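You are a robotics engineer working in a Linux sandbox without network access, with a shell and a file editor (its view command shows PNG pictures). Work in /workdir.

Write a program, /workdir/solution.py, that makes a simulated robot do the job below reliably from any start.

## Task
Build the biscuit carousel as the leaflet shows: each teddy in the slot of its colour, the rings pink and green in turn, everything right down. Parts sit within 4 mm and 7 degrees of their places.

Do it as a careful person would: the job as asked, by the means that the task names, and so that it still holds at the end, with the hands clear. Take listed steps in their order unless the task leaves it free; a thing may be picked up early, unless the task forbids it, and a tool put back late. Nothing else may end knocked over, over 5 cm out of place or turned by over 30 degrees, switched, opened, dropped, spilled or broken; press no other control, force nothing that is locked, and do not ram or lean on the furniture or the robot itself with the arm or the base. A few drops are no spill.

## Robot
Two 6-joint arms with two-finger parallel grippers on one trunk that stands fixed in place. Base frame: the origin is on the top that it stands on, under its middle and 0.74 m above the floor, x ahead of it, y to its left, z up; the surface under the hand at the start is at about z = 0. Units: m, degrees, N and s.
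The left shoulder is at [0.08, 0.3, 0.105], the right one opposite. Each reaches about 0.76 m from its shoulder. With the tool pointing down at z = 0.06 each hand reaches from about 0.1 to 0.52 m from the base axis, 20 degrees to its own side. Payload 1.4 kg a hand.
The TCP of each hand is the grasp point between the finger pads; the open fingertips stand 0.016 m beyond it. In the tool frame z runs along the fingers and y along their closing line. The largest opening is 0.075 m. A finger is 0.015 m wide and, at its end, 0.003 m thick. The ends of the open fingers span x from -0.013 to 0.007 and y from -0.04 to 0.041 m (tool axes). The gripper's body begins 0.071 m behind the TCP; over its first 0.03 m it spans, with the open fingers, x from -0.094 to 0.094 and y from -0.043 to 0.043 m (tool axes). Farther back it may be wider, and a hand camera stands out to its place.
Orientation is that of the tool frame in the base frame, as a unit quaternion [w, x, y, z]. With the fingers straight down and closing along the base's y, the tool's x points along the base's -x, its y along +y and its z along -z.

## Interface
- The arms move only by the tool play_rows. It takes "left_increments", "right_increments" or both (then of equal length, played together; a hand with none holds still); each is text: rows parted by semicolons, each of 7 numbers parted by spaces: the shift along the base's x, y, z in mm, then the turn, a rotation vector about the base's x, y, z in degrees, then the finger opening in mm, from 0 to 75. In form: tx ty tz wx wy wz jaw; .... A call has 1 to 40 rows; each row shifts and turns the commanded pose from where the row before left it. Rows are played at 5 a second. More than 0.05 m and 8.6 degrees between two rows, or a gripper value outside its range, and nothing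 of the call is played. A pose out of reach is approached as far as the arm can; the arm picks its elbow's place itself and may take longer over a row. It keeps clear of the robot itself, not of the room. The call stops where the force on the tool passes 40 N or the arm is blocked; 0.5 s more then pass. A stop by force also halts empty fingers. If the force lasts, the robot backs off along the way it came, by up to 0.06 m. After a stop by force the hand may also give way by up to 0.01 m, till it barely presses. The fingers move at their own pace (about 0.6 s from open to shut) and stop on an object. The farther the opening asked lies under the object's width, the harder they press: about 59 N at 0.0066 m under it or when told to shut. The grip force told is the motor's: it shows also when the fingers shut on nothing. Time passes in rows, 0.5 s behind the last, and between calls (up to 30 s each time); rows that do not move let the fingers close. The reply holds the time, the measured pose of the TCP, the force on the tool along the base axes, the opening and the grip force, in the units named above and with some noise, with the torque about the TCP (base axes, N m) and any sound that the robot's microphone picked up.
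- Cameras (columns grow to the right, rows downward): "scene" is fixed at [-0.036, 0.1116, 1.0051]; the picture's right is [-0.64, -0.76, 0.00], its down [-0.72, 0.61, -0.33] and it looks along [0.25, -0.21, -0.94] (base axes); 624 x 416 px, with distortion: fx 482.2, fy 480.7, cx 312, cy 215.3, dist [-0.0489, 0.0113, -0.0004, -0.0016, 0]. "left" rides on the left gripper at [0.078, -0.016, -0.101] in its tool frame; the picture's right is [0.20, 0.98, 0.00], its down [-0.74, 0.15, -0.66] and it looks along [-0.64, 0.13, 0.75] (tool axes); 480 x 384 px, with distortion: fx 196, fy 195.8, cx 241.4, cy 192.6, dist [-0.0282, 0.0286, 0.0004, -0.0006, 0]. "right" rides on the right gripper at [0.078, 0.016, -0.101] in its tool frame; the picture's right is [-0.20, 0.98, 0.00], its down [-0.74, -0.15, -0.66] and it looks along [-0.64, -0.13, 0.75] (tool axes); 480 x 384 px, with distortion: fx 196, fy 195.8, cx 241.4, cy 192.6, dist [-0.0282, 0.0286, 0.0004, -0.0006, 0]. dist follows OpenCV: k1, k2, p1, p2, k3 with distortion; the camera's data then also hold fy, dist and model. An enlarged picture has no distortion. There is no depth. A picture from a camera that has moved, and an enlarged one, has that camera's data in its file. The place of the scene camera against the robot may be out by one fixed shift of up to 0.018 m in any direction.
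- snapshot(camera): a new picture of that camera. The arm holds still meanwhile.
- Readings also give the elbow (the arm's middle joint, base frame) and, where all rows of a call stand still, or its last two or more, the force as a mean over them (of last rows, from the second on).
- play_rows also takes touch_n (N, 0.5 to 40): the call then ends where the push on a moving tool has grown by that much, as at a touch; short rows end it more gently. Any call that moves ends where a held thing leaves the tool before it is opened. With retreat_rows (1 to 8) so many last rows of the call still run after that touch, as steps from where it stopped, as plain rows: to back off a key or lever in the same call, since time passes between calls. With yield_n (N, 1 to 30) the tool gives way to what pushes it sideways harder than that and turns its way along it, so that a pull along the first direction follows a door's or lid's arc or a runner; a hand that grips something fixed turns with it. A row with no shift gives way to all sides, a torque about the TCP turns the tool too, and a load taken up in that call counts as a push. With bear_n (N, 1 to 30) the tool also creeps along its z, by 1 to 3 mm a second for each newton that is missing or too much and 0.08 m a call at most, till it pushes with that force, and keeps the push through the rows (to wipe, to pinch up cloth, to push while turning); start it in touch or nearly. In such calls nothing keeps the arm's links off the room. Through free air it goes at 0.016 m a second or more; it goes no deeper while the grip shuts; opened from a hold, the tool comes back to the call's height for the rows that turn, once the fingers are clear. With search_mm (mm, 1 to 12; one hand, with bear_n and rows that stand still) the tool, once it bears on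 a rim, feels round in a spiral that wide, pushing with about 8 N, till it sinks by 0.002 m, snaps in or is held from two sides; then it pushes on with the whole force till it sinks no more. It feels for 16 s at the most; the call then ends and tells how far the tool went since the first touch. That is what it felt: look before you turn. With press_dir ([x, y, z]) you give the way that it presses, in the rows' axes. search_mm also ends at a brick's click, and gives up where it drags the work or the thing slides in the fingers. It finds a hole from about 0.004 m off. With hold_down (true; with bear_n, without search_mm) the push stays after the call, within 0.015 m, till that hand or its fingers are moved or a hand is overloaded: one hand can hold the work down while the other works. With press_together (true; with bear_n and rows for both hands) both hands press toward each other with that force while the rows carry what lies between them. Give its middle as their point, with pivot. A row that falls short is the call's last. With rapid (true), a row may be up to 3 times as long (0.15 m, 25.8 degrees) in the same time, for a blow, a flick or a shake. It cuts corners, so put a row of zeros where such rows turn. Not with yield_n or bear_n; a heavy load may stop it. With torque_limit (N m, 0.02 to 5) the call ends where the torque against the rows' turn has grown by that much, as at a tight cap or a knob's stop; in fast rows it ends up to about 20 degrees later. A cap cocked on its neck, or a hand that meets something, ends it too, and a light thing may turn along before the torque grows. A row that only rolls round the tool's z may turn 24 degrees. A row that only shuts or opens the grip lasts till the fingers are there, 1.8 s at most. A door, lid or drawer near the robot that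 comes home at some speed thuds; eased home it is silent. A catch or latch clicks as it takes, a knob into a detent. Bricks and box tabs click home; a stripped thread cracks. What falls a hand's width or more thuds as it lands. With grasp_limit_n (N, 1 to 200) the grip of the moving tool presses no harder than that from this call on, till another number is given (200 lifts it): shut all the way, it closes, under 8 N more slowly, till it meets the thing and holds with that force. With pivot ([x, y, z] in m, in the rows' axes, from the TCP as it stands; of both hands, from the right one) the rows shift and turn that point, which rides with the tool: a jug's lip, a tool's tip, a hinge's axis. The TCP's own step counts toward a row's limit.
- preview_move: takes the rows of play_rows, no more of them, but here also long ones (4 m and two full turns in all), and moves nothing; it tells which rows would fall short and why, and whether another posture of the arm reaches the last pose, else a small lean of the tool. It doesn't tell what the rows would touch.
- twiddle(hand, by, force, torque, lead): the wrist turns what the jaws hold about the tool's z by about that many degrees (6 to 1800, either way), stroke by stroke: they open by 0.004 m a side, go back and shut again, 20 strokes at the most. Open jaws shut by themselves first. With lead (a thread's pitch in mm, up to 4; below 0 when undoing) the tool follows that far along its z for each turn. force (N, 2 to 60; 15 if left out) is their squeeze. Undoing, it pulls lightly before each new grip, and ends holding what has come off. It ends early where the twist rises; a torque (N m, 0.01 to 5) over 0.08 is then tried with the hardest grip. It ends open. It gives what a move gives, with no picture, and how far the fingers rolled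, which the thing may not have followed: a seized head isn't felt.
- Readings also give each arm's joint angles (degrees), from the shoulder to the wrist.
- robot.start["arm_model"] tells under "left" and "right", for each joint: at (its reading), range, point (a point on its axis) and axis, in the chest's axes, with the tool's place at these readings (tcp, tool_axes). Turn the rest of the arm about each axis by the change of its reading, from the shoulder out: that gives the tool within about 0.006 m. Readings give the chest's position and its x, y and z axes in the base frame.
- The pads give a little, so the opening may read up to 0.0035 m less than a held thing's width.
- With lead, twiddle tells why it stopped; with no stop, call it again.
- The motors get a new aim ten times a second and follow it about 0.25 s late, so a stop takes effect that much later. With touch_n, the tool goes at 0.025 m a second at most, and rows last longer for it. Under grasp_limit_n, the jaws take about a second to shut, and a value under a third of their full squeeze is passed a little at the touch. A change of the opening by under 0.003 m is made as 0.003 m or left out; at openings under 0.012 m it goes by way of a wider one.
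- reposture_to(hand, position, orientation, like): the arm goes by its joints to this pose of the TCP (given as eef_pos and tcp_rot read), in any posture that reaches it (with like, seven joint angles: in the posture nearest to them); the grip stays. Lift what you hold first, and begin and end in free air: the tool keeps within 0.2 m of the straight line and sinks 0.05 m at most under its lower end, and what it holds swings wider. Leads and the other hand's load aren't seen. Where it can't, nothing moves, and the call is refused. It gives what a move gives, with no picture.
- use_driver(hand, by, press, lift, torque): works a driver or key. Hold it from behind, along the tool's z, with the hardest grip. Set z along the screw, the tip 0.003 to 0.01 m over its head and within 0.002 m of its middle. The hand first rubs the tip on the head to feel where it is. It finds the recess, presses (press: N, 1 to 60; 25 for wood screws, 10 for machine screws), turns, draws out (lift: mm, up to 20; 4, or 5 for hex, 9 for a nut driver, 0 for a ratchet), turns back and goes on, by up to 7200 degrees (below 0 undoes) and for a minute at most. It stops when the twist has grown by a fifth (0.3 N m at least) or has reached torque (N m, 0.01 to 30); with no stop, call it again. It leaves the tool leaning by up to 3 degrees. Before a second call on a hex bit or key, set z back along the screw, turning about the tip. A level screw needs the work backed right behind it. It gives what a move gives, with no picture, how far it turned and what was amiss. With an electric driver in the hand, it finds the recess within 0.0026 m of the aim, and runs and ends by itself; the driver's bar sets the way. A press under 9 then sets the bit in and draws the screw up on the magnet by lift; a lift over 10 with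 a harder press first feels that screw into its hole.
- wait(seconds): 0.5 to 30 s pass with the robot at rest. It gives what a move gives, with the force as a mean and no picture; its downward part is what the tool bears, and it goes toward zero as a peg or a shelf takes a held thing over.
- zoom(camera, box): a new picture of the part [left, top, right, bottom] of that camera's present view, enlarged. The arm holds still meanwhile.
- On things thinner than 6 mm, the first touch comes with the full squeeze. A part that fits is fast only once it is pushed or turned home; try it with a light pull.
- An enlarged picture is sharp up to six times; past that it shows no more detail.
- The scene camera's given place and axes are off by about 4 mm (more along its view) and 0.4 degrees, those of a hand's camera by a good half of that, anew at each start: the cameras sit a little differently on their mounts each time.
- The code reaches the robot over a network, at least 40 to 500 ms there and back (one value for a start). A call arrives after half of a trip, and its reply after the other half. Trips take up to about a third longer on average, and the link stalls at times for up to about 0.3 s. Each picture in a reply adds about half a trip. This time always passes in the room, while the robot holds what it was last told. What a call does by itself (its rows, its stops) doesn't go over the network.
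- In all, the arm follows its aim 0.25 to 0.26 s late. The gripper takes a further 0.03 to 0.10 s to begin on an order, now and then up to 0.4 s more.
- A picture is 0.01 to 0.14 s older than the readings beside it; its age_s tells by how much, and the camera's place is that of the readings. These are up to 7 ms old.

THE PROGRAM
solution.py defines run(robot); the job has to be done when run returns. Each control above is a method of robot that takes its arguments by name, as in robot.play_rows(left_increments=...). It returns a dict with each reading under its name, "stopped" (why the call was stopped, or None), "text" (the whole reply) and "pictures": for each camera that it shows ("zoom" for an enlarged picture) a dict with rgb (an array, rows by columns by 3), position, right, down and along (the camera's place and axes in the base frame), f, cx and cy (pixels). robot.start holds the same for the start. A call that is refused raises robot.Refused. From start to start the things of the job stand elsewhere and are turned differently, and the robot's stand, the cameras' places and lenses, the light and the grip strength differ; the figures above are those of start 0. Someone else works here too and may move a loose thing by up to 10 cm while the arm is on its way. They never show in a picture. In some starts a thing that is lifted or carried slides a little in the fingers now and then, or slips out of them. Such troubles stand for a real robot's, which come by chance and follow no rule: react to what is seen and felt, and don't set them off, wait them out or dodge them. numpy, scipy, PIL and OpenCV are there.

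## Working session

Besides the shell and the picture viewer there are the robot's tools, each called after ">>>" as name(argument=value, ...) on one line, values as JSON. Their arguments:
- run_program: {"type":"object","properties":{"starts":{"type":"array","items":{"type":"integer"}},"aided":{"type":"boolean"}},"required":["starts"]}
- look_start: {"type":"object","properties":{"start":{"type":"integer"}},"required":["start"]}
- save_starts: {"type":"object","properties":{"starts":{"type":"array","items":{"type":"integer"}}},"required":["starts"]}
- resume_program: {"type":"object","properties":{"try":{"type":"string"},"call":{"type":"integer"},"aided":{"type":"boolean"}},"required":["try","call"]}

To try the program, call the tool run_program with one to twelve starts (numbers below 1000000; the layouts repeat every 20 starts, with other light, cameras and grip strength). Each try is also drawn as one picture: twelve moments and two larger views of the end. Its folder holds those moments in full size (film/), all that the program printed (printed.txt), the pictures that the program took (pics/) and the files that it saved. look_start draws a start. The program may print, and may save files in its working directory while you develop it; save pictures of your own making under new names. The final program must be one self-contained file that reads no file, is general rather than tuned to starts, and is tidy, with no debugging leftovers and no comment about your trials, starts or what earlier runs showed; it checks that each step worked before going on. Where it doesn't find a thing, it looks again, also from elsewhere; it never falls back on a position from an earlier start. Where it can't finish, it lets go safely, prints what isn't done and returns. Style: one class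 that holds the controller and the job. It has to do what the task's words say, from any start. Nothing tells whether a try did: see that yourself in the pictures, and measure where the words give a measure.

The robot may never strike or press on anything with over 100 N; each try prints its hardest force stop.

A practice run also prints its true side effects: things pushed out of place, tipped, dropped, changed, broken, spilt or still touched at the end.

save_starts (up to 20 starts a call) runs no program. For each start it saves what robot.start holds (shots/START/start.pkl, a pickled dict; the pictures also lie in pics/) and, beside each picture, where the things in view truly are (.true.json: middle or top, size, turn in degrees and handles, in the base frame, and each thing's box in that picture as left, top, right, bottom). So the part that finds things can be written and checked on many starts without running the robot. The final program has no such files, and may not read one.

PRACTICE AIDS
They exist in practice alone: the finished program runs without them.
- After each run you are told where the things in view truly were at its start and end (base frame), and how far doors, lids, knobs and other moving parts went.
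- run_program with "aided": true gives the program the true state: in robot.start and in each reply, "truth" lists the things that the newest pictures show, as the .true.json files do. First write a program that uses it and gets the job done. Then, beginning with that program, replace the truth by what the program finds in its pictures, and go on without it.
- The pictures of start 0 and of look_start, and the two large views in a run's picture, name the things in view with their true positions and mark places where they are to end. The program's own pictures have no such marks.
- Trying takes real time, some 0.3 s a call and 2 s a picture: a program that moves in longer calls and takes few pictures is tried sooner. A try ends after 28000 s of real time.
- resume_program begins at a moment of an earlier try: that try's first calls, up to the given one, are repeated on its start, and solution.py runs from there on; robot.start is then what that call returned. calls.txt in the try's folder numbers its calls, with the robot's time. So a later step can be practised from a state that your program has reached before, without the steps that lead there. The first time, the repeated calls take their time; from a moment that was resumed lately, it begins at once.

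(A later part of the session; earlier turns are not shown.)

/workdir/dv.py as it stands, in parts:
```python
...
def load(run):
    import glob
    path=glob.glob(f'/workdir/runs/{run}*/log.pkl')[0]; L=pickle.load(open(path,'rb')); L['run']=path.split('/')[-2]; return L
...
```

View /workdir/runs/045_start62/film.png

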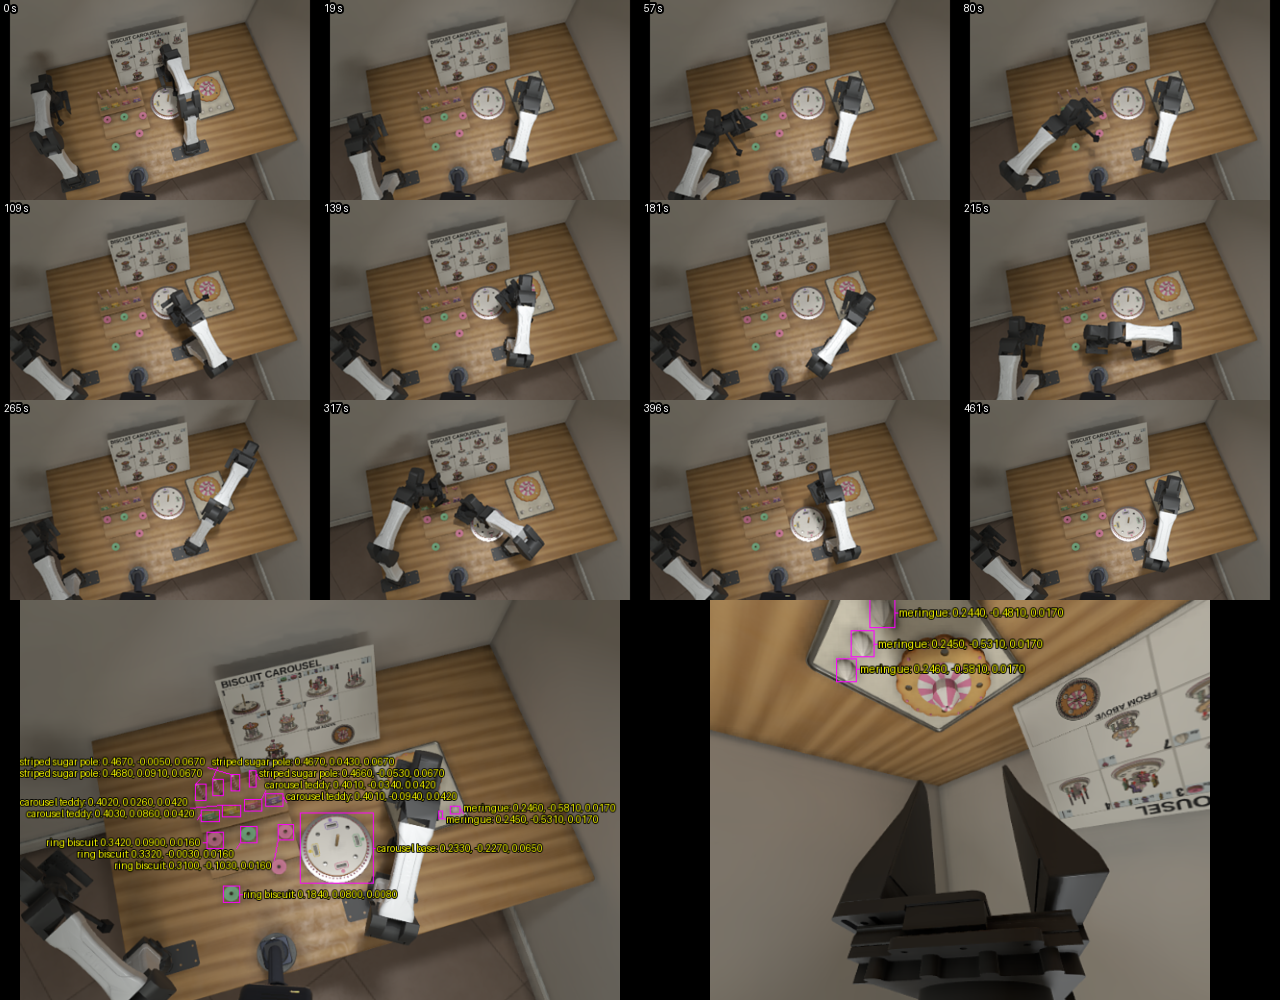

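```bash
cd /workdir; export OMP_NUM_THREADS=1 OPENBLAS_NUM_THREADS=1; grep -n "def mkview" -A12 dv.py | head -30; cat > t62.py <<'EOF'
from dv import *
from carousel import *
import cv2,time
L=load('045_start62')
V=L['views']; ims=[]
for k in range(57,min(len(V),69)):
    v=V[k]; im=cv2.imdecode(v['rgb'],1)[...,::-1]; ims.append(cv2.resize(im,(300,240)))
    print(k,v['n'],v['arm'],v['pose'][:3,3].round(),v['centre'].round(),v['radius'])
cv2.imwrite('v/m.png',np.vstack([np.hstack(ims[i:i+4]) for i in (0,4,8)]))
EOF
python3 t62.py
```

```text
27:def mkview(L,k,robot=True):
28-    v=L['views'][k]; rgb=cv2.imdecode(v['rgb'],1)
29-    if BAL and 'cast' not in v and (L.get('run'),v['arm']) in WH: rgb=rgb/(WH[L['run'],v['arm']]/C.DECK_WHITE)
30-    view=C.View(dict(rgb=rgb,f=v['f'],cx=v['c'][0],cy=v['c'][1]),v['pose']); view.rgb=rgb
31-    if robot:
32-        for name,(tool,w) in zip(('left','right'),v['tools']): view.robot+=C.Arm(name,L['start']).bodies(tool,w)
33-    return view
34-def raw(L,ks,cols=4,scale=1,name='m'):
35-    ks=[k for k in ks if k<len(L['views'])]
36-    montage([cv2.imdecode(L['views'][k]['rgb'],1) for k in ks],cols,name,['%d n%d %s %s'%(k,L['views'][k]['n'],L['views'][k]['arm'][0],L['views'][k]['tag']) for k in ks],scale)
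37-def fitted(run,ks,cols=3,up=1,name='m',dots=True):
38-    L=load(run) if isinstance(run,str) else run; ims=[]; ks=[k for k in ks if k<len(L['views'])]
39-    for k in ks:
57 129 right [ 155. -263.  292.] [ 352. -261.   66.] 190
58 131 right [ 157. -262.  294.] [ 352. -261.   66.] 190
59 133 right [ 166. -311.  294.] [ 352. -261.   66.] 190
60 135 right [ 165. -312.  296.] [ 352. -261.   66.] 190
61 137 right [ 164. -312.  292.] [ 352. -261.   66.] 190
62 139 right [ 157. -263.  292.] [ 352. -261.   66.] 190
63 143 right [ 157. -263.  292.] [ 352. -261.   66.] 190
64 145 right [ 103. -264.  235.] [ 352. -261.   66.] 190
65 147 right [ 157. -263.  292.] [ 352. -261.   66.] 190
66 149 right [ 159. -262.  295.] [ 352. -261.   66.] 190
67 151 right [ 104. -263.  236.] [ 352. -261.   66.] 190
68 153 right [ 157. -264.  295.] [ 352. -261.   66.] 190
```

View /workdir/v/m.png

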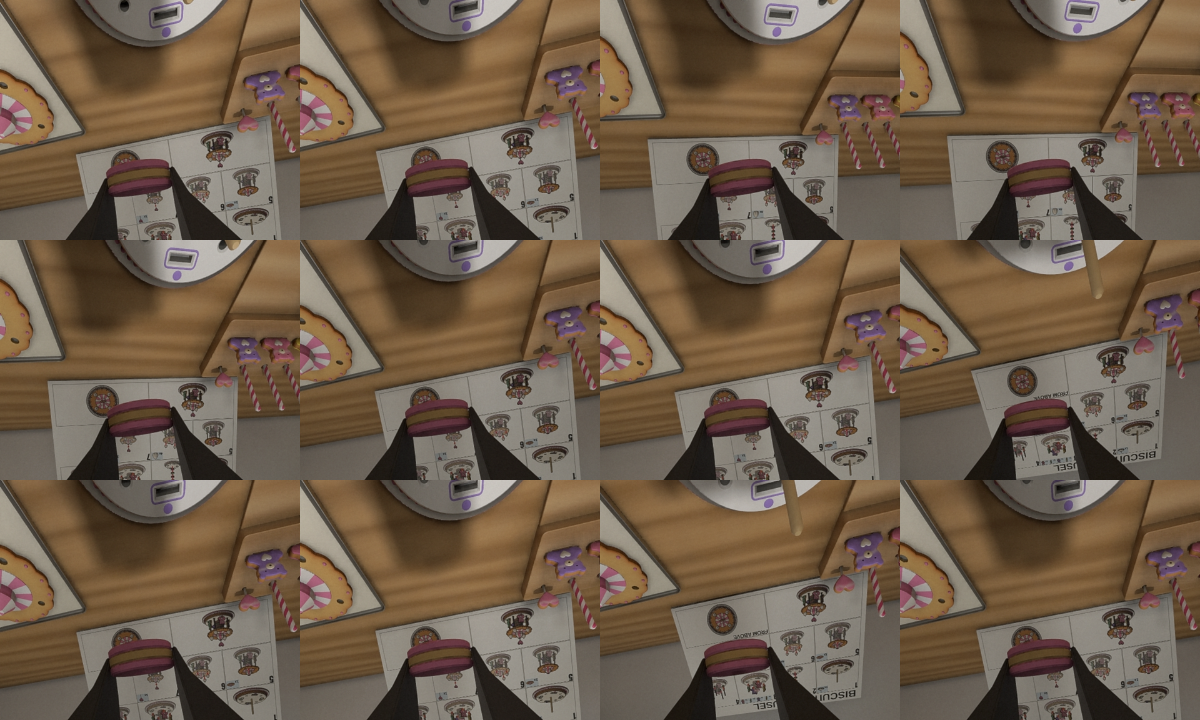

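```bash
cd /workdir; wc -l src/*.py; grep -n "def " src/e_job.py
```

```text
  295 src/b_shapes.py
  301 src/c_vision.py
  180 src/d_arm.py
  986 src/e_job.py
 1866 total
29:    def __str__(self):
32:    def takes(self, part):
36:def leaflet_steps():
67:    def __init__(self, robot):
84:    def other(self, arm):
87:    def painted(self, without=None):
92:    def things(self):
95:    def move_base(self, frame):
101:    def robot_bodies(self):
104:    def obstacles(self, arm, without=None, others=None, floor=0):
118:    def play(self, arm, path, in_touch=False):
142:    def send(self, arm, rows):
155:    def set_fingers(self, arm, opening, grasp_limit=NO_LIMIT):
159:    def glide(self, arm, goal, speed=8, in_touch=False):
169:    def route(self, arm, goal):
174:        def room(joints):
179:        def is_clear(a, b):
187:        def offer(stations):
214:    def try_travel(self, arm, goal):
225:    def travel(self, arm, goal):
229:    def follow(self, arm, corners):
236:    def tucked(arm, azimuth):
239:    def park(self, arm):
247:    def look(self, arm, centre, radius):
262:    def viewpoints(arm, target, distances, elevations, rolls=(0,), sides=(0,)):
272:    def go_and_look(self, target, radius, arms=None):
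283:    def find_base(self, arm, view, centre, radius):
285:        def settle(start):
306:    def calibrate(self):
335:    def sight_base(self, arm, view, centre, radius, sightings):
353:    def solve_errors(self, sightings, guess):
356:        def unpacked(values):
360:        def residuals(values, moved_at):
371:        def misfit_left(moved_at):
391:    def rack_under(thing):
396:    def settle_part(self, thing, view, others, aside=()):
400:        def settle(pivot, leeway, reaches):
417:    def candidates(view, model, centre, radius, count, known=()):
422:    def fallen(self, view, kind, colour, centre, radius):
433:    def missing(self):
439:    def take_stock(self, arm, view, centre, radius):
457:    def survey(self, seat):
478:    def find_base_again(self):
486:    def lose(self, part):
490:    def locate(self, part, view, aside=()):
506:    def awkwardness(arm, tool, width, rise, obstacles):
523:    def grasps(kind, tilts):
531:    def approach_height(part, grasp):
535:    def pickup(self, arm, part, grip, grasp, obstacles):
543:    def delivery(self, arm, seat, grasp, width, obstacles):
550:    def plans(self, seat, parts=None):
571:    def cost_from(self, seat, part, frame):
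578:    def handy_spots(self, seats, part):
589:    def anchor(self, seat):
594:    def watching_posts(self, plan):
618:    def take_post(self, watcher, posts):
626:    def home_in(self, arm, goal, point, tolerance, speed=8):
634:    def ready_fingers(self, arm, opening):
643:    def grip(self, arm, grip):
657:    def check_hold(arm):
661:    def go_beside(self, arm, part, above):
671:    def pick(self, plan):
675:        def measure(aside):
680:        def grasp(height):
700:    def let_go(self, arm, rise):
708:    def put_back(self, arm):
715:    def sight(self, seat, part, arm):
733:        def settle(start, reaches):
756:    def aim(self, plan):
767:    def lower(self, arm, goal, heights, give=7):
778:    def insert(self, plan, attempt):
794:    def place(self, plan):
812:    def inspect(self, seat, part, arm):
830:    def ordered(self, step):
834:    def carry(self, plans):
851:    def relay(self, seat, cost):
854:        def easier(stages):
858:        def is_free(spot, room):
876:    def fill(self, seat):
896:    def complete(self, seat):
912:    def empty_hands(self):
917:    def recover(self):
934:    def lift_clear(self, arm):
942:    def rise(self):
947:    def build(self):
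965:def eased(count):
970:def cheapest_way(costs, blocked):
980:def rows_between(arm, start, end):
985:def run(robot):
```

```bash
cd /workdir; sed -n 1,505p src/e_job.py
```

```text
# ---------------------------------------------------------------- the job

TALLEST = 135  # of the things on the table, kept clear of everywhere until they are known
RACK_TOP = 24
LIFT, HOVER = 45, 12  # above where a part is taken, and above where it meets its seat
MARGIN, SPARE = 14, 13  # of room on an arm's way, and of the open fingers over a part's width
FRAIL = 6  # the squeeze below which a grip has to be felt for
DECK_WHITE = (1.025, 1, 0.964)
TOLERANCE = (4, 7)  # in millimetres and degrees
LAID_OUT = ((400, 240), (330, -240), (240, 260), (205, -250))  # ahead of the robot, and to the left of the base
TILTS = (0, 12, 24, 35, 45, 58)  # of the fingers against a part's axis
FLAT_TILTS = (66, 78, 90, 112, -112, -90, -66)  # for parts that lie
HARD = 24  # the cost of a plan above which a part is rather put down on the way and gripped anew


class Trouble(Exception):
    """A step did not work."""


@dataclass(eq=False)
class Seat:
    kind: str
    colour: str
    pose: np.ndarray  # in the frame of the carousel's base
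    depth: float  # that the part goes down after it has met its slot, hole or dowel
    on: object = None  # the seat of the part that it is sighted by, if that is not the base
    part: Thing = None

    def __str__(self):
        return f'{self.colour} {self.kind}'

    def takes(self, part):
        return (part.kind, part.colour) == (self.kind, self.colour)


def leaflet_steps():
    """The seats of each step, in the leaflet's order."""
    heights = DECK + RING_HEIGHT * np.arange(6)
    corners = [turn(Z, 45 + 90 * k) @ shift(HOLE_RADIUS) for k in range(4)]
    roof = Seat('roof', 'pink', shift(z=heights[5]), DOWEL_TOP - heights[5])
    on_roof = heights[5] + ROOF_PLATE
    return [
        *([Seat('ring', ('pink', 'green')[k % 2], shift(z=z), DOWEL_TOP - z)] for k, z in enumerate(heights[:5])),
        [Seat('teddy', colour, turn(Z, 90 * k) @ shift(SLOT_RADIUS, 0, DECK - TAB) @ turn(Z, 90), TAB)
         for k, colour in enumerate(SLOT_COLOURS)],
        [Seat('pole', 'red', corner @ shift(z=DECK - POLE_DEPTH), POLE_DEPTH) for corner in corners],
        [roof],
        [Seat('meringue', 'pale', corner @ shift(z=on_roof), DECK - POLE_DEPTH + POLE_LENGTH - on_roof, roof)
         for corner in corners],
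        [Seat('heart', 'pink', shift(z=heights[5] + ROOF_HEIGHT - STICK_DEPTH) @ turn(Z, 90), STICK_DEPTH, roof)],
    ]


@dataclass
class Plan:
    cost: float
    arm: Arm
    part: Thing
    seat: Seat
    grip: Grip
    grasp: np.ndarray  # the tool in the part's frame
    delivery: np.ndarray  # the tool in the base's frame, with the part in its seat
    short: float  # height above the seat at which the part is let go


class CarouselBuilder:
    def __init__(self, robot):
        self.robot = robot
        self.arms = [Arm(name, robot.start) for name in ('left', 'right')]
        self.stand = [fixture(shift(), drum(58, 0, 1000)),
                      *(fixture(pose(arm.foot), drum(55, 0, 145)) for arm in self.arms)]
        self.steps = leaflet_steps()
        self.seats = [seat for step in self.steps for seat in step]
        self.base = None
        self.loose = []
        self.racks = []
        self.lost = []
        self.vacated = []
        self.surveyed = self.base_in_doubt = False
        self.random = np.random.default_rng(0)

    # ------------------------------------------------------------ the room

    def other(self, arm):
        return self.arms[arm is self.arms[0]]

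    def painted(self, without=None):
        """The base and the known parts."""
        return [thing for thing in (self.base, *(seat.part for seat in self.seats), *self.loose)
                if thing and thing is not without]

    def things(self):
        return self.painted() + self.racks

    def move_base(self, frame):
        """Takes the base, with all that is on it, to stand where it was seen."""
        change = shift(*frame[:2, 3]) @ turn(Z, heading(frame[:3, 0])) @ inverse(self.base.pose)
        for thing in [self.base, *(seat.part for seat in self.seats if seat.part)]:
            thing.pose = change @ thing.pose

    def robot_bodies(self):
        return [body for arm in self.arms for body in arm.bodies(arm.tool, arm.width)]

    def obstacles(self, arm, without=None, others=None, floor=0):
        """Everything that an arm must keep clear of; the leaflet stands behind the work."""
        behind = max([400] + [thing.foot[0] + (120 if thing is self.base else 38)
                              for thing in [*self.racks, self.base] if thing])
        other = self.other(arm)
        return Obstacles([
            *(thing for thing in self.things() if thing is not without and thing is not arm.load),
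            *(other.bodies(other.tool, WIDEST) if others is None else others),
            fixture(shift(), slab(2000, 2000, -200, floor if self.surveyed else TALLEST)),
            fixture(shift(behind) @ turn(Y, 12) @ shift(200), slab(200, 2000, -100, 1000)),
            *self.stand, fixture(pose(other.foot), drum(105, 0, 300))])

    # ------------------------------------------------------------ moving

    def play(self, arm, path, in_touch=False):
        """Plays a row for each set of joint readings, leading every joint by its dead band."""
        if min(map(room_to_turn, path)) < min(room_to_turn(arm.joints), 0) - 1:
            raise Trouble(f'the {arm.name} arm cannot reach where it should go')
        lead, last, rows = arm.solve(arm.command) - arm.joints, arm.joints, []
        driven = abs(path[-1] - arm.joints) > np.radians(0.3)
        for joints in path:
            moving, way, band = abs(joints - last) > np.radians(0.04), np.sign(joints - last), arm.dead_band(joints)
            lead = np.where(moving, way * np.clip(way * lead, band, 2 * band), lead)
            last = np.where(moving, joints, last)
            command = arm.tool_at(last + lead)
            step = np.r_[command[:3, 3] - arm.command[:3, 3], np.degrees(to_twist(command @ inverse(arm.command))[3:])]
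            cuts = int(max(length(step[:3]) / 48, length(step[3:]) / 8.3)) + 1
            rows += [(*step / cuts, arm.opening)] * cuts
            arm.command = command
        for done in range(0, len(rows), 40):
            self.send(arm, rows[done:done + 40])
        if not in_touch:
            miss = arm.joints - path[-1]
            arm.command = arm.tool_at(last + lead + 0.25 * driven * np.clip(miss, -0.012, 0.012))
            if (apart(arm.reading, arm.tool_at(path[-1])) > (14, 3)).any():
                arm.command = arm.reading
                raise Trouble(f'the {arm.name} arm did not get where it was sent')

    def send(self, arm, rows):
        text = ';'.join(' '.join(f'{value:.3f}' for value in row) for row in rows)
        try:
            reply = self.robot.play_rows(**{arm.name + '_increments': text}, grasp_limit_n=arm.grasp_limit)
        except self.robot.Refused as refusal:
            arm.command = arm.reading
            raise Trouble(f'a move was refused: {refusal}') from refusal
        for each in self.arms:
            each.update(reply)
        if reply['stopped'] or 'out of reach' in reply['text']:
            arm.command = arm.reading
            raise Trouble(f'the {arm.name} arm stopped: {reply["stopped"] or "out of reach"}')

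    def set_fingers(self, arm, opening, grasp_limit=NO_LIMIT):
        arm.opening, arm.grasp_limit = opening, grasp_limit
        self.send(arm, [(0, 0, 0, 0, 0, 0, opening)])

    def glide(self, arm, goal, speed=8, in_touch=False):
        """Moves the tool along a straight line, by about `speed` millimetres a row."""
        start = arm.tool
        step = to_twist(inverse(start) @ goal)
        count = int(max(length(step[:3]), length(step[3:]) * 200) / speed) + 2
        path = np.array([arm.joints_for(start @ from_twist(step * share)) for share in eased(count)])
        swing = path[:, 0] - arm.joints[0] - arm.slack
        path[:, 0] += np.where(abs(swing) > np.radians(0.04), np.sign(swing) * BACKLASH, -arm.slack)
        self.play(arm, path, in_touch)

    def route(self, arm, goal):
        """Joint readings at the corners of a clear way to a tool pose, or None."""
        obstacles = self.obstacles(arm, floor=15)
        load = arm.load_points()

        def room(joints):
            tool = arm.true_tool(joints)
            return min(arm.clearance(tool, arm.width, obstacles, load), MARGIN + 0.4 * arm.room_from_itself(tool),
                       MARGIN + 4 * room_to_turn(joints))

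        def is_clear(a, b):
            """Near the two ends, a leg may be as tight as they are."""
            count = int(rows_between(arm, nodes[a], nodes[b]) * 2.5) + 1
            early, late = (min(rooms[end] - 1.5, MARGIN) for end in (a, b))
            return all(room(nodes[a] + (nodes[b] - nodes[a]) * k / count)
                       > min(MARGIN, early + 2 * k, late + 2 * (count - k))
                       for k in self.random.permutation(np.arange(1, count)))

        def offer(stations):
            for joints in stations:
                if room_to_turn(joints) > 1 and room(joints) > min(MARGIN, min(rooms[:2]) + 5):
                    nodes.append(joints)
                    rooms.append(room(joints))

        nodes = [arm.joints, arm.joints_for(goal)]
        rooms, known = [room(joints) for joints in nodes], {}
        for tool, joints in zip((arm.tool, goal), nodes[:2]):
            offer(arm.joints_for(pose(back * arm.inward(tool) + up * Z) @ tool)
                  for up, back in ((25, 0), (55, 0), (100, 0), (40, 40), (100, 50), (150, 120)))
            offer([arm.joints_for(self.tucked(arm, np.degrees(joints[0])))])
        for _ in range(4):
            tools = np.array([arm.tool_at(joints)[:3, 3] for joints in nodes])
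            costs = 40 + length(tools - tools[:, None]) + 60 * length(np.array(nodes) - np.array(nodes)[:, None])
            while way := cheapest_way(costs, [leg for leg, clear in known.items() if not clear]):
                for leg in zip(way, way[1:]):
                    if leg not in known:
                        known[leg] = known[leg[::-1]] = is_clear(*leg)
                    if not known[leg]:
                        break
                else:
                    return [nodes[k] for k in way[1:]]
            ends = np.array(nodes)[self.random.integers(len(nodes), size=(2, 30))]
            offer(ends[0] + (ends[1] - ends[0]) * self.random.random((30, 1)) + self.random.normal(0, 0.2, (30, 6)))
        return None

    def try_travel(self, arm, goal):
        """Takes the tool to a pose if there is a clear way; the other arm makes room if it has to."""
        other = self.other(arm)
        taken = arm.clearance(goal, arm.width, Obstacles(other.bodies(other.tool, WIDEST))) < MARGIN
        corners = None if taken else self.route(arm, goal)
        if corners is None and not other.load and self.park(other):
            corners = self.route(arm, goal)
        if corners:
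            self.follow(arm, corners)
        return bool(corners)

    def travel(self, arm, goal):
        if not self.try_travel(arm, goal):
            raise Trouble(f'there is no clear way for the {arm.name} arm')

    def follow(self, arm, corners):
        path = []
        for start, end in zip([arm.joints, *corners], corners):
            path += [start + (end - start) * share for share in eased(int(rows_between(arm, start, end)) + 2)]
        self.play(arm, path)

    @staticmethod
    def tucked(arm, azimuth):
        return pose(arm.foot) @ turn(Z, azimuth) @ shift(210, 0, 250) @ pointing(0, 35)

    def park(self, arm):
        corners = self.route(arm, self.tucked(arm, np.sign(arm.foot[1]) * 30))
        if corners:
            self.follow(arm, corners)
        return bool(corners)

    # ------------------------------------------------------------ looking

    def look(self, arm, centre, radius):
        """An enlarged picture of a ball of space by one hand's camera, without that camera's colour cast."""
        camera = arm.camera_at(arm.tool)
        corners = camera.project(centre + radius * np.r_[np.eye(3), -np.eye(3)] @ camera.pose[:3, :3].T)
        half = camera.size / 2 * np.clip((np.ptp(corners, axis=0) / camera.size).max(), 1 / 6, 0.6)
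        middle = np.clip((corners.min(0) + corners.max(0)) / 2, half, camera.size - half)
        try:
            reply = self.robot.zoom(camera=arm.name, box=[round(value) for value in (*middle - half, *middle + half)])
        except self.robot.Refused as refusal:
            raise Trouble(f'a picture was refused: {refusal}') from refusal
        picture = reply['pictures']['zoom']
        arm.read(picture_pose(picture) @ inverse(arm.mount))
        return View({**picture, 'rgb': picture['rgb'] / arm.cast}, arm.camera_at(arm.tool).pose, self.robot_bodies())

    @staticmethod
    def viewpoints(arm, target, distances, elevations, rolls=(0,), sides=(0,)):
        """Tool poses within reach from which the hand's camera has a target past the fingers, or that far to a side."""
        azimuths = range(-120, 121, 15)
        for side, azimuth, distance, elevation, roll in product(sides, azimuths, distances, elevations, rolls):
            sight = pointing(azimuth, 90 - elevation)
            tool = (pose(target - distance * sight[:3, 2]) @ sight @ turn(Z, roll) @ turn(X, side) @ turn(Y, 12)
                    @ pose(-arm.mount[:3, 3]))
            if room_to_turn(arm.joints_for(tool)) > 3 and arm.room_from_itself(tool) > 5:
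                yield tool

    def go_and_look(self, target, radius, arms=None):
        """Looks at a place from a clear viewpoint that is picked with some chance in it."""
        options = [(length(apply(tool, arm.mount[:3, 3]) - target) + 150 * length(arm.joints_for(tool)[4:])
                    + 0.3 * length(arm.foot - target) + 80 * self.random.random(), arm, tool)
                   for arm in arms or self.arms
                   for tool in self.viewpoints(arm, target, (300, 370, 450, 550), (35, 50, 65))]
        for _, arm, tool in sorted(options, key=first):
            if arm.clearance(tool, arm.width, self.obstacles(arm, others=[])) > 25 and self.try_travel(arm, tool):
                return arm, self.look(arm, target, radius)
        raise Trouble('no viewpoint within reach')

    def find_base(self, arm, view, centre, radius):
        """The base as a sharp picture shows it to an arm that may be far off in its reckoning, or None."""
        def settle(start):
            base.pose = start
            freedom = Freedom(base, pose(base.foot + DECK * Z), spread(20, 20, 20, 5, 5, 5))
            mounted = [Thing(seat.kind, seat.colour, start @ seat.pose) for seat in self.seats if seat.part]
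            result = fit([view], [base], [freedom], mounted, (8, 5, 3, 2, 1.2, 0.8))
            return result.share(base), view, base.pose, freedom.frame, result.information

        base = Thing('base', 'white', np.eye(4))
        for _ in range(2):
            found = [(0,)]
            for height in (0, -25, 25):
                found += map(settle, view.search(base, shift(z=height), centre, radius, 1))
                share, *sighting = max(found, key=first)
                if share > 0.65:
                    return sighting
            if share < 0.3:
                break
            centre, radius = apply(sighting[1], DECK * Z), 50
            view = self.look(arm, centre, 95)
        return None

    def calibrate(self):
        """Finds the base, and each arm's errors from how the base looks in different postures."""
        sightings = []
        for attempt in range(6):
            centre = np.array([330, (-80, -300, 140)[attempt % 3], 0])
            with suppress(Trouble):
                if self.sight_base(*self.go_and_look(centre, 260), centre, 300, sightings):
                    break
        else:
            raise Trouble('the base is not to be found')
        for arm in self.arms:
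            self.park(self.other(arm))
            obstacles = self.obstacles(arm)
            tools = [tool for tool in self.viewpoints(arm, self.base.foot + DECK * Z, (270, 340, 420, 500),
                                                      (30, 45, 60, 75), (-70, 0, 70))
                     if arm.clearance(tool, arm.width, obstacles) > 35]
            postures = np.array([arm.joints_for(tool) for tool in tools])
            novelty = -length(postures[:, 4:])
            for attempt in range(14):
                seen = [joints for each, joints, *_ in sightings if each is arm]
                if len(seen) >= 9:
                    break
                pick = np.argmax(novelty)
                novelty = np.minimum(novelty if attempt else np.inf, length(postures - postures[pick]))
                with suppress(Trouble):
                    self.travel(arm, tools[pick])
                    view = self.look(arm, self.base.foot + DECK * Z, 100 if len(seen) > 2 else 130)
                    self.sight_base(arm, view, self.base.foot, 130, sightings)

    def sight_base(self, arm, view, centre, radius, sightings):
        """Adds a sighting of the base to the calibration, if a picture shows it; its deck tells the camera's cast."""
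        sighting = self.find_base(arm, view, centre, radius)
        if sighting is None:
            return False
        view, seen, frame, information = sighting
        deck = view.project(apply(seen, np.c_[38 * circle(24), [DECK] * 24]))
        white = np.median(sample(view.colours, deck[None])[0], 0)
        arm.casts.append(arm.cast * white / white[1] / DECK_WHITE)
        doubt = np.linalg.inv(information) + np.diag(spread(0.7, 0.7, 0.7, 0.13, 0.13, 0.13) ** 2)
        sightings.append((arm, arm.joints, arm.slack, inverse(view.pose) @ seen, inverse(frame) @ seen,
                          np.linalg.cholesky(np.linalg.inv(doubt)).T))
        misfits = self.solve_errors(sightings, seen)
        if misfits.max() > 8:
            del sightings[misfits.argmax()]
            self.solve_errors(sightings, self.base.pose)
        return True

    def solve_errors(self, sightings, guess):
        """Solves for the arms' errors and the base's place, and tells how ill each sighting fits them. If they fit
        much better with the base moved before one of them, it is taken to have been."""
        def unpacked(values):
            return ([shift(x, y) @ turn(Z, yaw) for x, y, yaw in (values[:3], values[:3] + values[3:6])],
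                    dict(zip(self.arms, USUAL_ERRORS + values[6:].reshape(2, -1) * ERROR_SPREAD)))

        def residuals(values, moved_at):
            bases, errors = unpacked(values)
            misfits = [values[3:6] / 50, values[6:],
                       *((arm.true_tool(arm.home, 0, errors[arm]) - arm.tool_at(arm.home))[:3, 3] / 2.5
                         for arm in self.arms)]
            for k, (arm, joints, slack, in_camera, in_frame, weight) in enumerate(sightings):
                camera = arm.true_tool(joints, slack, errors[arm]) @ arm.mount @ from_twist(errors[arm][10:16])
                off = in_frame @ inverse(camera @ in_camera) @ bases[k < moved_at] @ inverse(in_frame)
                misfits.append(weight @ to_twist(off))
            return np.concatenate(misfits)

        def misfit_left(moved_at):
            slopes, later = solution.jac.copy(), 6 * (len(sightings) - moved_at)
            slopes[:-later, 3:6] += slopes[:-later, :3]
            return length(solution.fun - slopes @ np.linalg.lstsq(slopes, solution.fun, rcond=None)[0])

        start = np.r_[guess[:2, 3], heading(guess[:3, 0]), np.zeros(3),
                      *((arm.errors - USUAL_ERRORS) / ERROR_SPREAD for arm in self.arms)]
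        solution = least_squares(residuals, start, method='lm', max_nfev=200, args=(0,))
        moved_at = min(range(len(sightings)), key=misfit_left)
        if misfit_left(moved_at) ** 2 < misfit_left(0) ** 2 - 30:
            solution = least_squares(residuals, start, method='lm', max_nfev=200, args=(moved_at,))
        (base, _), errors = unpacked(solution.x)
        self.base = Thing('base', 'white', base)
        for arm in self.arms:
            arm.errors = errors[arm]
        return length(solution.fun[-6 * len(sightings):].reshape(-1, 6))

    # ------------------------------------------------------------ finding the parts

    @staticmethod
    def rack_under(thing):
        """The piece of rack that a part stands in, if it does."""
        halves = {'teddy': (39, 35), 'pole': (24, 35), 'heart': (24, 35)}.get(thing.kind)
        return [fixture(shift(*thing.foot[:2]), slab(*halves, 0, RACK_TOP))] if halves and not thing.astray else []

    def settle_part(self, thing, view, others, aside=()):
        """Fits a part that rests about where it is thought to be, and tells how like it the picture is."""
        kind, aside = KINDS[thing.kind], [copy(each) for each in aside]

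        def settle(pivot, leeway, reaches):
            doubts = [Freedom(each, pose(thing.centre), spread(1.2, 1.2, 1.2, 0.3, 0.3, 0.3)) for each in aside]
            return fit([view, *aside], [thing], [Freedom(thing, pose(pivot), leeway), *doubts],
                       others + self.rack_under(thing), reaches)

        rise, lean, yaw = kind.leeway
        if thing.astray:
            result = settle(thing.centre, spread(10, 10, 5, 8, 8, max(yaw, 8)), (8, 5, 2.5, 1.2, 0.8))
        else:
            thing.pose = shift(z=kind.rest_height - thing.foot[2]) @ thing.pose
            result = settle(thing.foot, spread(10, 10, rise, lean, lean, yaw), (5, 2.5, 1.2, 0.8))
        if thing.kind == 'ring' and not thing.astray and angle(thing.pose[:3, 2], Z) < 7:
            thing.pose = pose(thing.foot)
            result = settle(thing.foot, spread(5, 5, 3, 0.3, 0.3, 0.01), (2, 1))
        return (result.share(thing) + np.mean([each.support(thing, others) for each in (view, *aside)])) / 2

    @staticmethod
    def candidates(view, model, centre, radius, count, known=()):
        """Parts that a picture may show around a centre, at the height and the tilt of a model."""
        rest = pose(model.centre * (-1, -1, 0)) @ model.pose
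        return [replace(model, pose=start) for start in view.search(copy(model), rest, centre, radius, count, known)]

    def fallen(self, view, kind, colour, centre, radius):
        """Parts of one sort that a picture may show astray on the table, or on or against the base or the rack."""
        supports = Obstacles([self.base, *self.racks])
        for tilt, height in product(KINDS[kind].falls, (2, 14, 26)):
            model = Thing(kind, colour, turn(X, tilt), astray=True)
            model.pose = shift(z=height) @ model.on_top
            for thing in self.candidates(view, model, centre, radius, 2, self.painted(self.base)):
                gap = supports.distances(np.array([[*thing.centre[:2], 20]]))[0]
                if gap > -3 if height < 5 else gap < 60 - 2 * height:
                    yield thing

    def missing(self):
        """How many parts of each sort are still needed and not known, the large ones first."""
        needed = Counter((seat.kind, seat.colour) for seat in self.seats if not seat.part)
        needed -= Counter((part.kind, part.colour) for part in self.loose)
        return sorted(needed.items(), key=lambda item: list(KINDS).index(item[0][0]))

    def take_stock(self, arm, view, centre, radius):
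        """Adds the missing parts that a picture shows and a closer picture bears out."""
        for (kind, colour), count in self.missing():
            laid_out = Thing(kind, colour, shift(z=KINDS[kind].rest_height))
            things = self.candidates(view, laid_out, centre, radius, 4 * count + 3, self.painted())
            things += self.fallen(view, kind, colour, centre, radius) if self.lost else []
            found = [(self.settle_part(thing, view, self.painted()) - 0.05 * thing.astray, thing) for thing in things]
            for likeness, thing in sorted(found, key=first, reverse=True)[:2 * count + 1]:
                known, middle = self.painted(self.base if thing.astray else None) + self.stand, thing.centre[None]
                if (count and likeness > KINDS[kind].likeness[0] - 0.1
                        and Obstacles(known).distances(middle)[0] > (6 if thing.astray else 18)
                        and view.first_hits(view.project(middle), known)[0][0] < 0
                        and self.settle_part(thing, self.look(arm, thing.centre, thing.shape.radius + 15),
                                             self.painted()) > KINDS[kind].likeness[0]):
                    self.loose.append(thing)
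                    self.racks += self.rack_under(thing)
                    count -= 1

    def survey(self, seat):
        """Looks where parts were lost, where they are laid out, and then where least has been seen near the work:
        at first for all parts, later until a seat's part is known."""
        centres = self.lost * 3 + [np.array([x, self.base.foot[1] + y, 0]) for x, y in LAID_OUT]
        spots = np.array(list(product(range(60, 500, 40), range(-660, 661, 40), [0])), float)
        unseen = np.ones(len(spots))
        for k in range(len(centres) + 20):
            eager = k < 3 * len(self.lost) + 14 * (not self.surveyed)
            if not self.missing() or not eager and any(map(seat.takes, self.loose)):
                break
            worth = unseen * np.exp(-abs(Obstacles(self.painted()).distances(spots)) / 150)
            centre = centres[k] if k < len(centres) else spots[(np.exp(-cdist(spots, spots) / 50) @ worth).argmax()]
            unseen[length(spots - centre) < 60] *= 0.4
            with suppress(Trouble):
                arm, view = self.go_and_look(centre + 30 * Z, 170)
                self.take_stock(arm, view, centre, 200)
                pixels = view.project(spots)
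                in_sight = view.shows(pixels, 25) & (view.first_hits(pixels, view.robot + self.stand)[0] < 0)
                unseen[in_sight & (length(spots - centre) < 180)] *= 0.1
        self.surveyed, self.lost = True, self.lost[-2:] if self.missing() else []

    def find_base_again(self):
        for _ in range(6):
            sighting = self.find_base(*self.go_and_look(self.base.centre, 190), self.base.foot, 130)
            if sighting:
                self.base_in_doubt = False
                return self.move_base(sighting[1])
        raise Trouble('the base is not to be found')

    def lose(self, part):
        self.loose.remove(part)
        self.lost.append(part.centre * (1, 1, 0))

    def locate(self, part, view, aside=()):
        """Fits a loose part anew to a close picture, and for its distance to pictures from aside."""
        others = self.painted(without=part)
        tries = [copy(part), *self.candidates(view, part, part.centre, 24, 4)]
        likeness, best = max(((self.settle_part(thing, view, others, aside), thing) for thing in tries), key=first)
        if likeness < KINDS[part.kind].likeness[1] - 0.15 * part.astray or length(best.centre - part.centre) > 30:
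            self.lose(part)
            raise Trouble(f'the {part} is not where it was')
        if part.kind == 'pole':
            best.pose = best.pose if best.pose[:3, 2] @ part.pose[:3, 2] > 0 else best.pose @ END_FOR_END
            best.pose = screwed([view], best, best.pose, others + self.rack_under(best))
        part.pose = best.pose

    # ------------------------------------------------------------ planning

    @staticmethod
```

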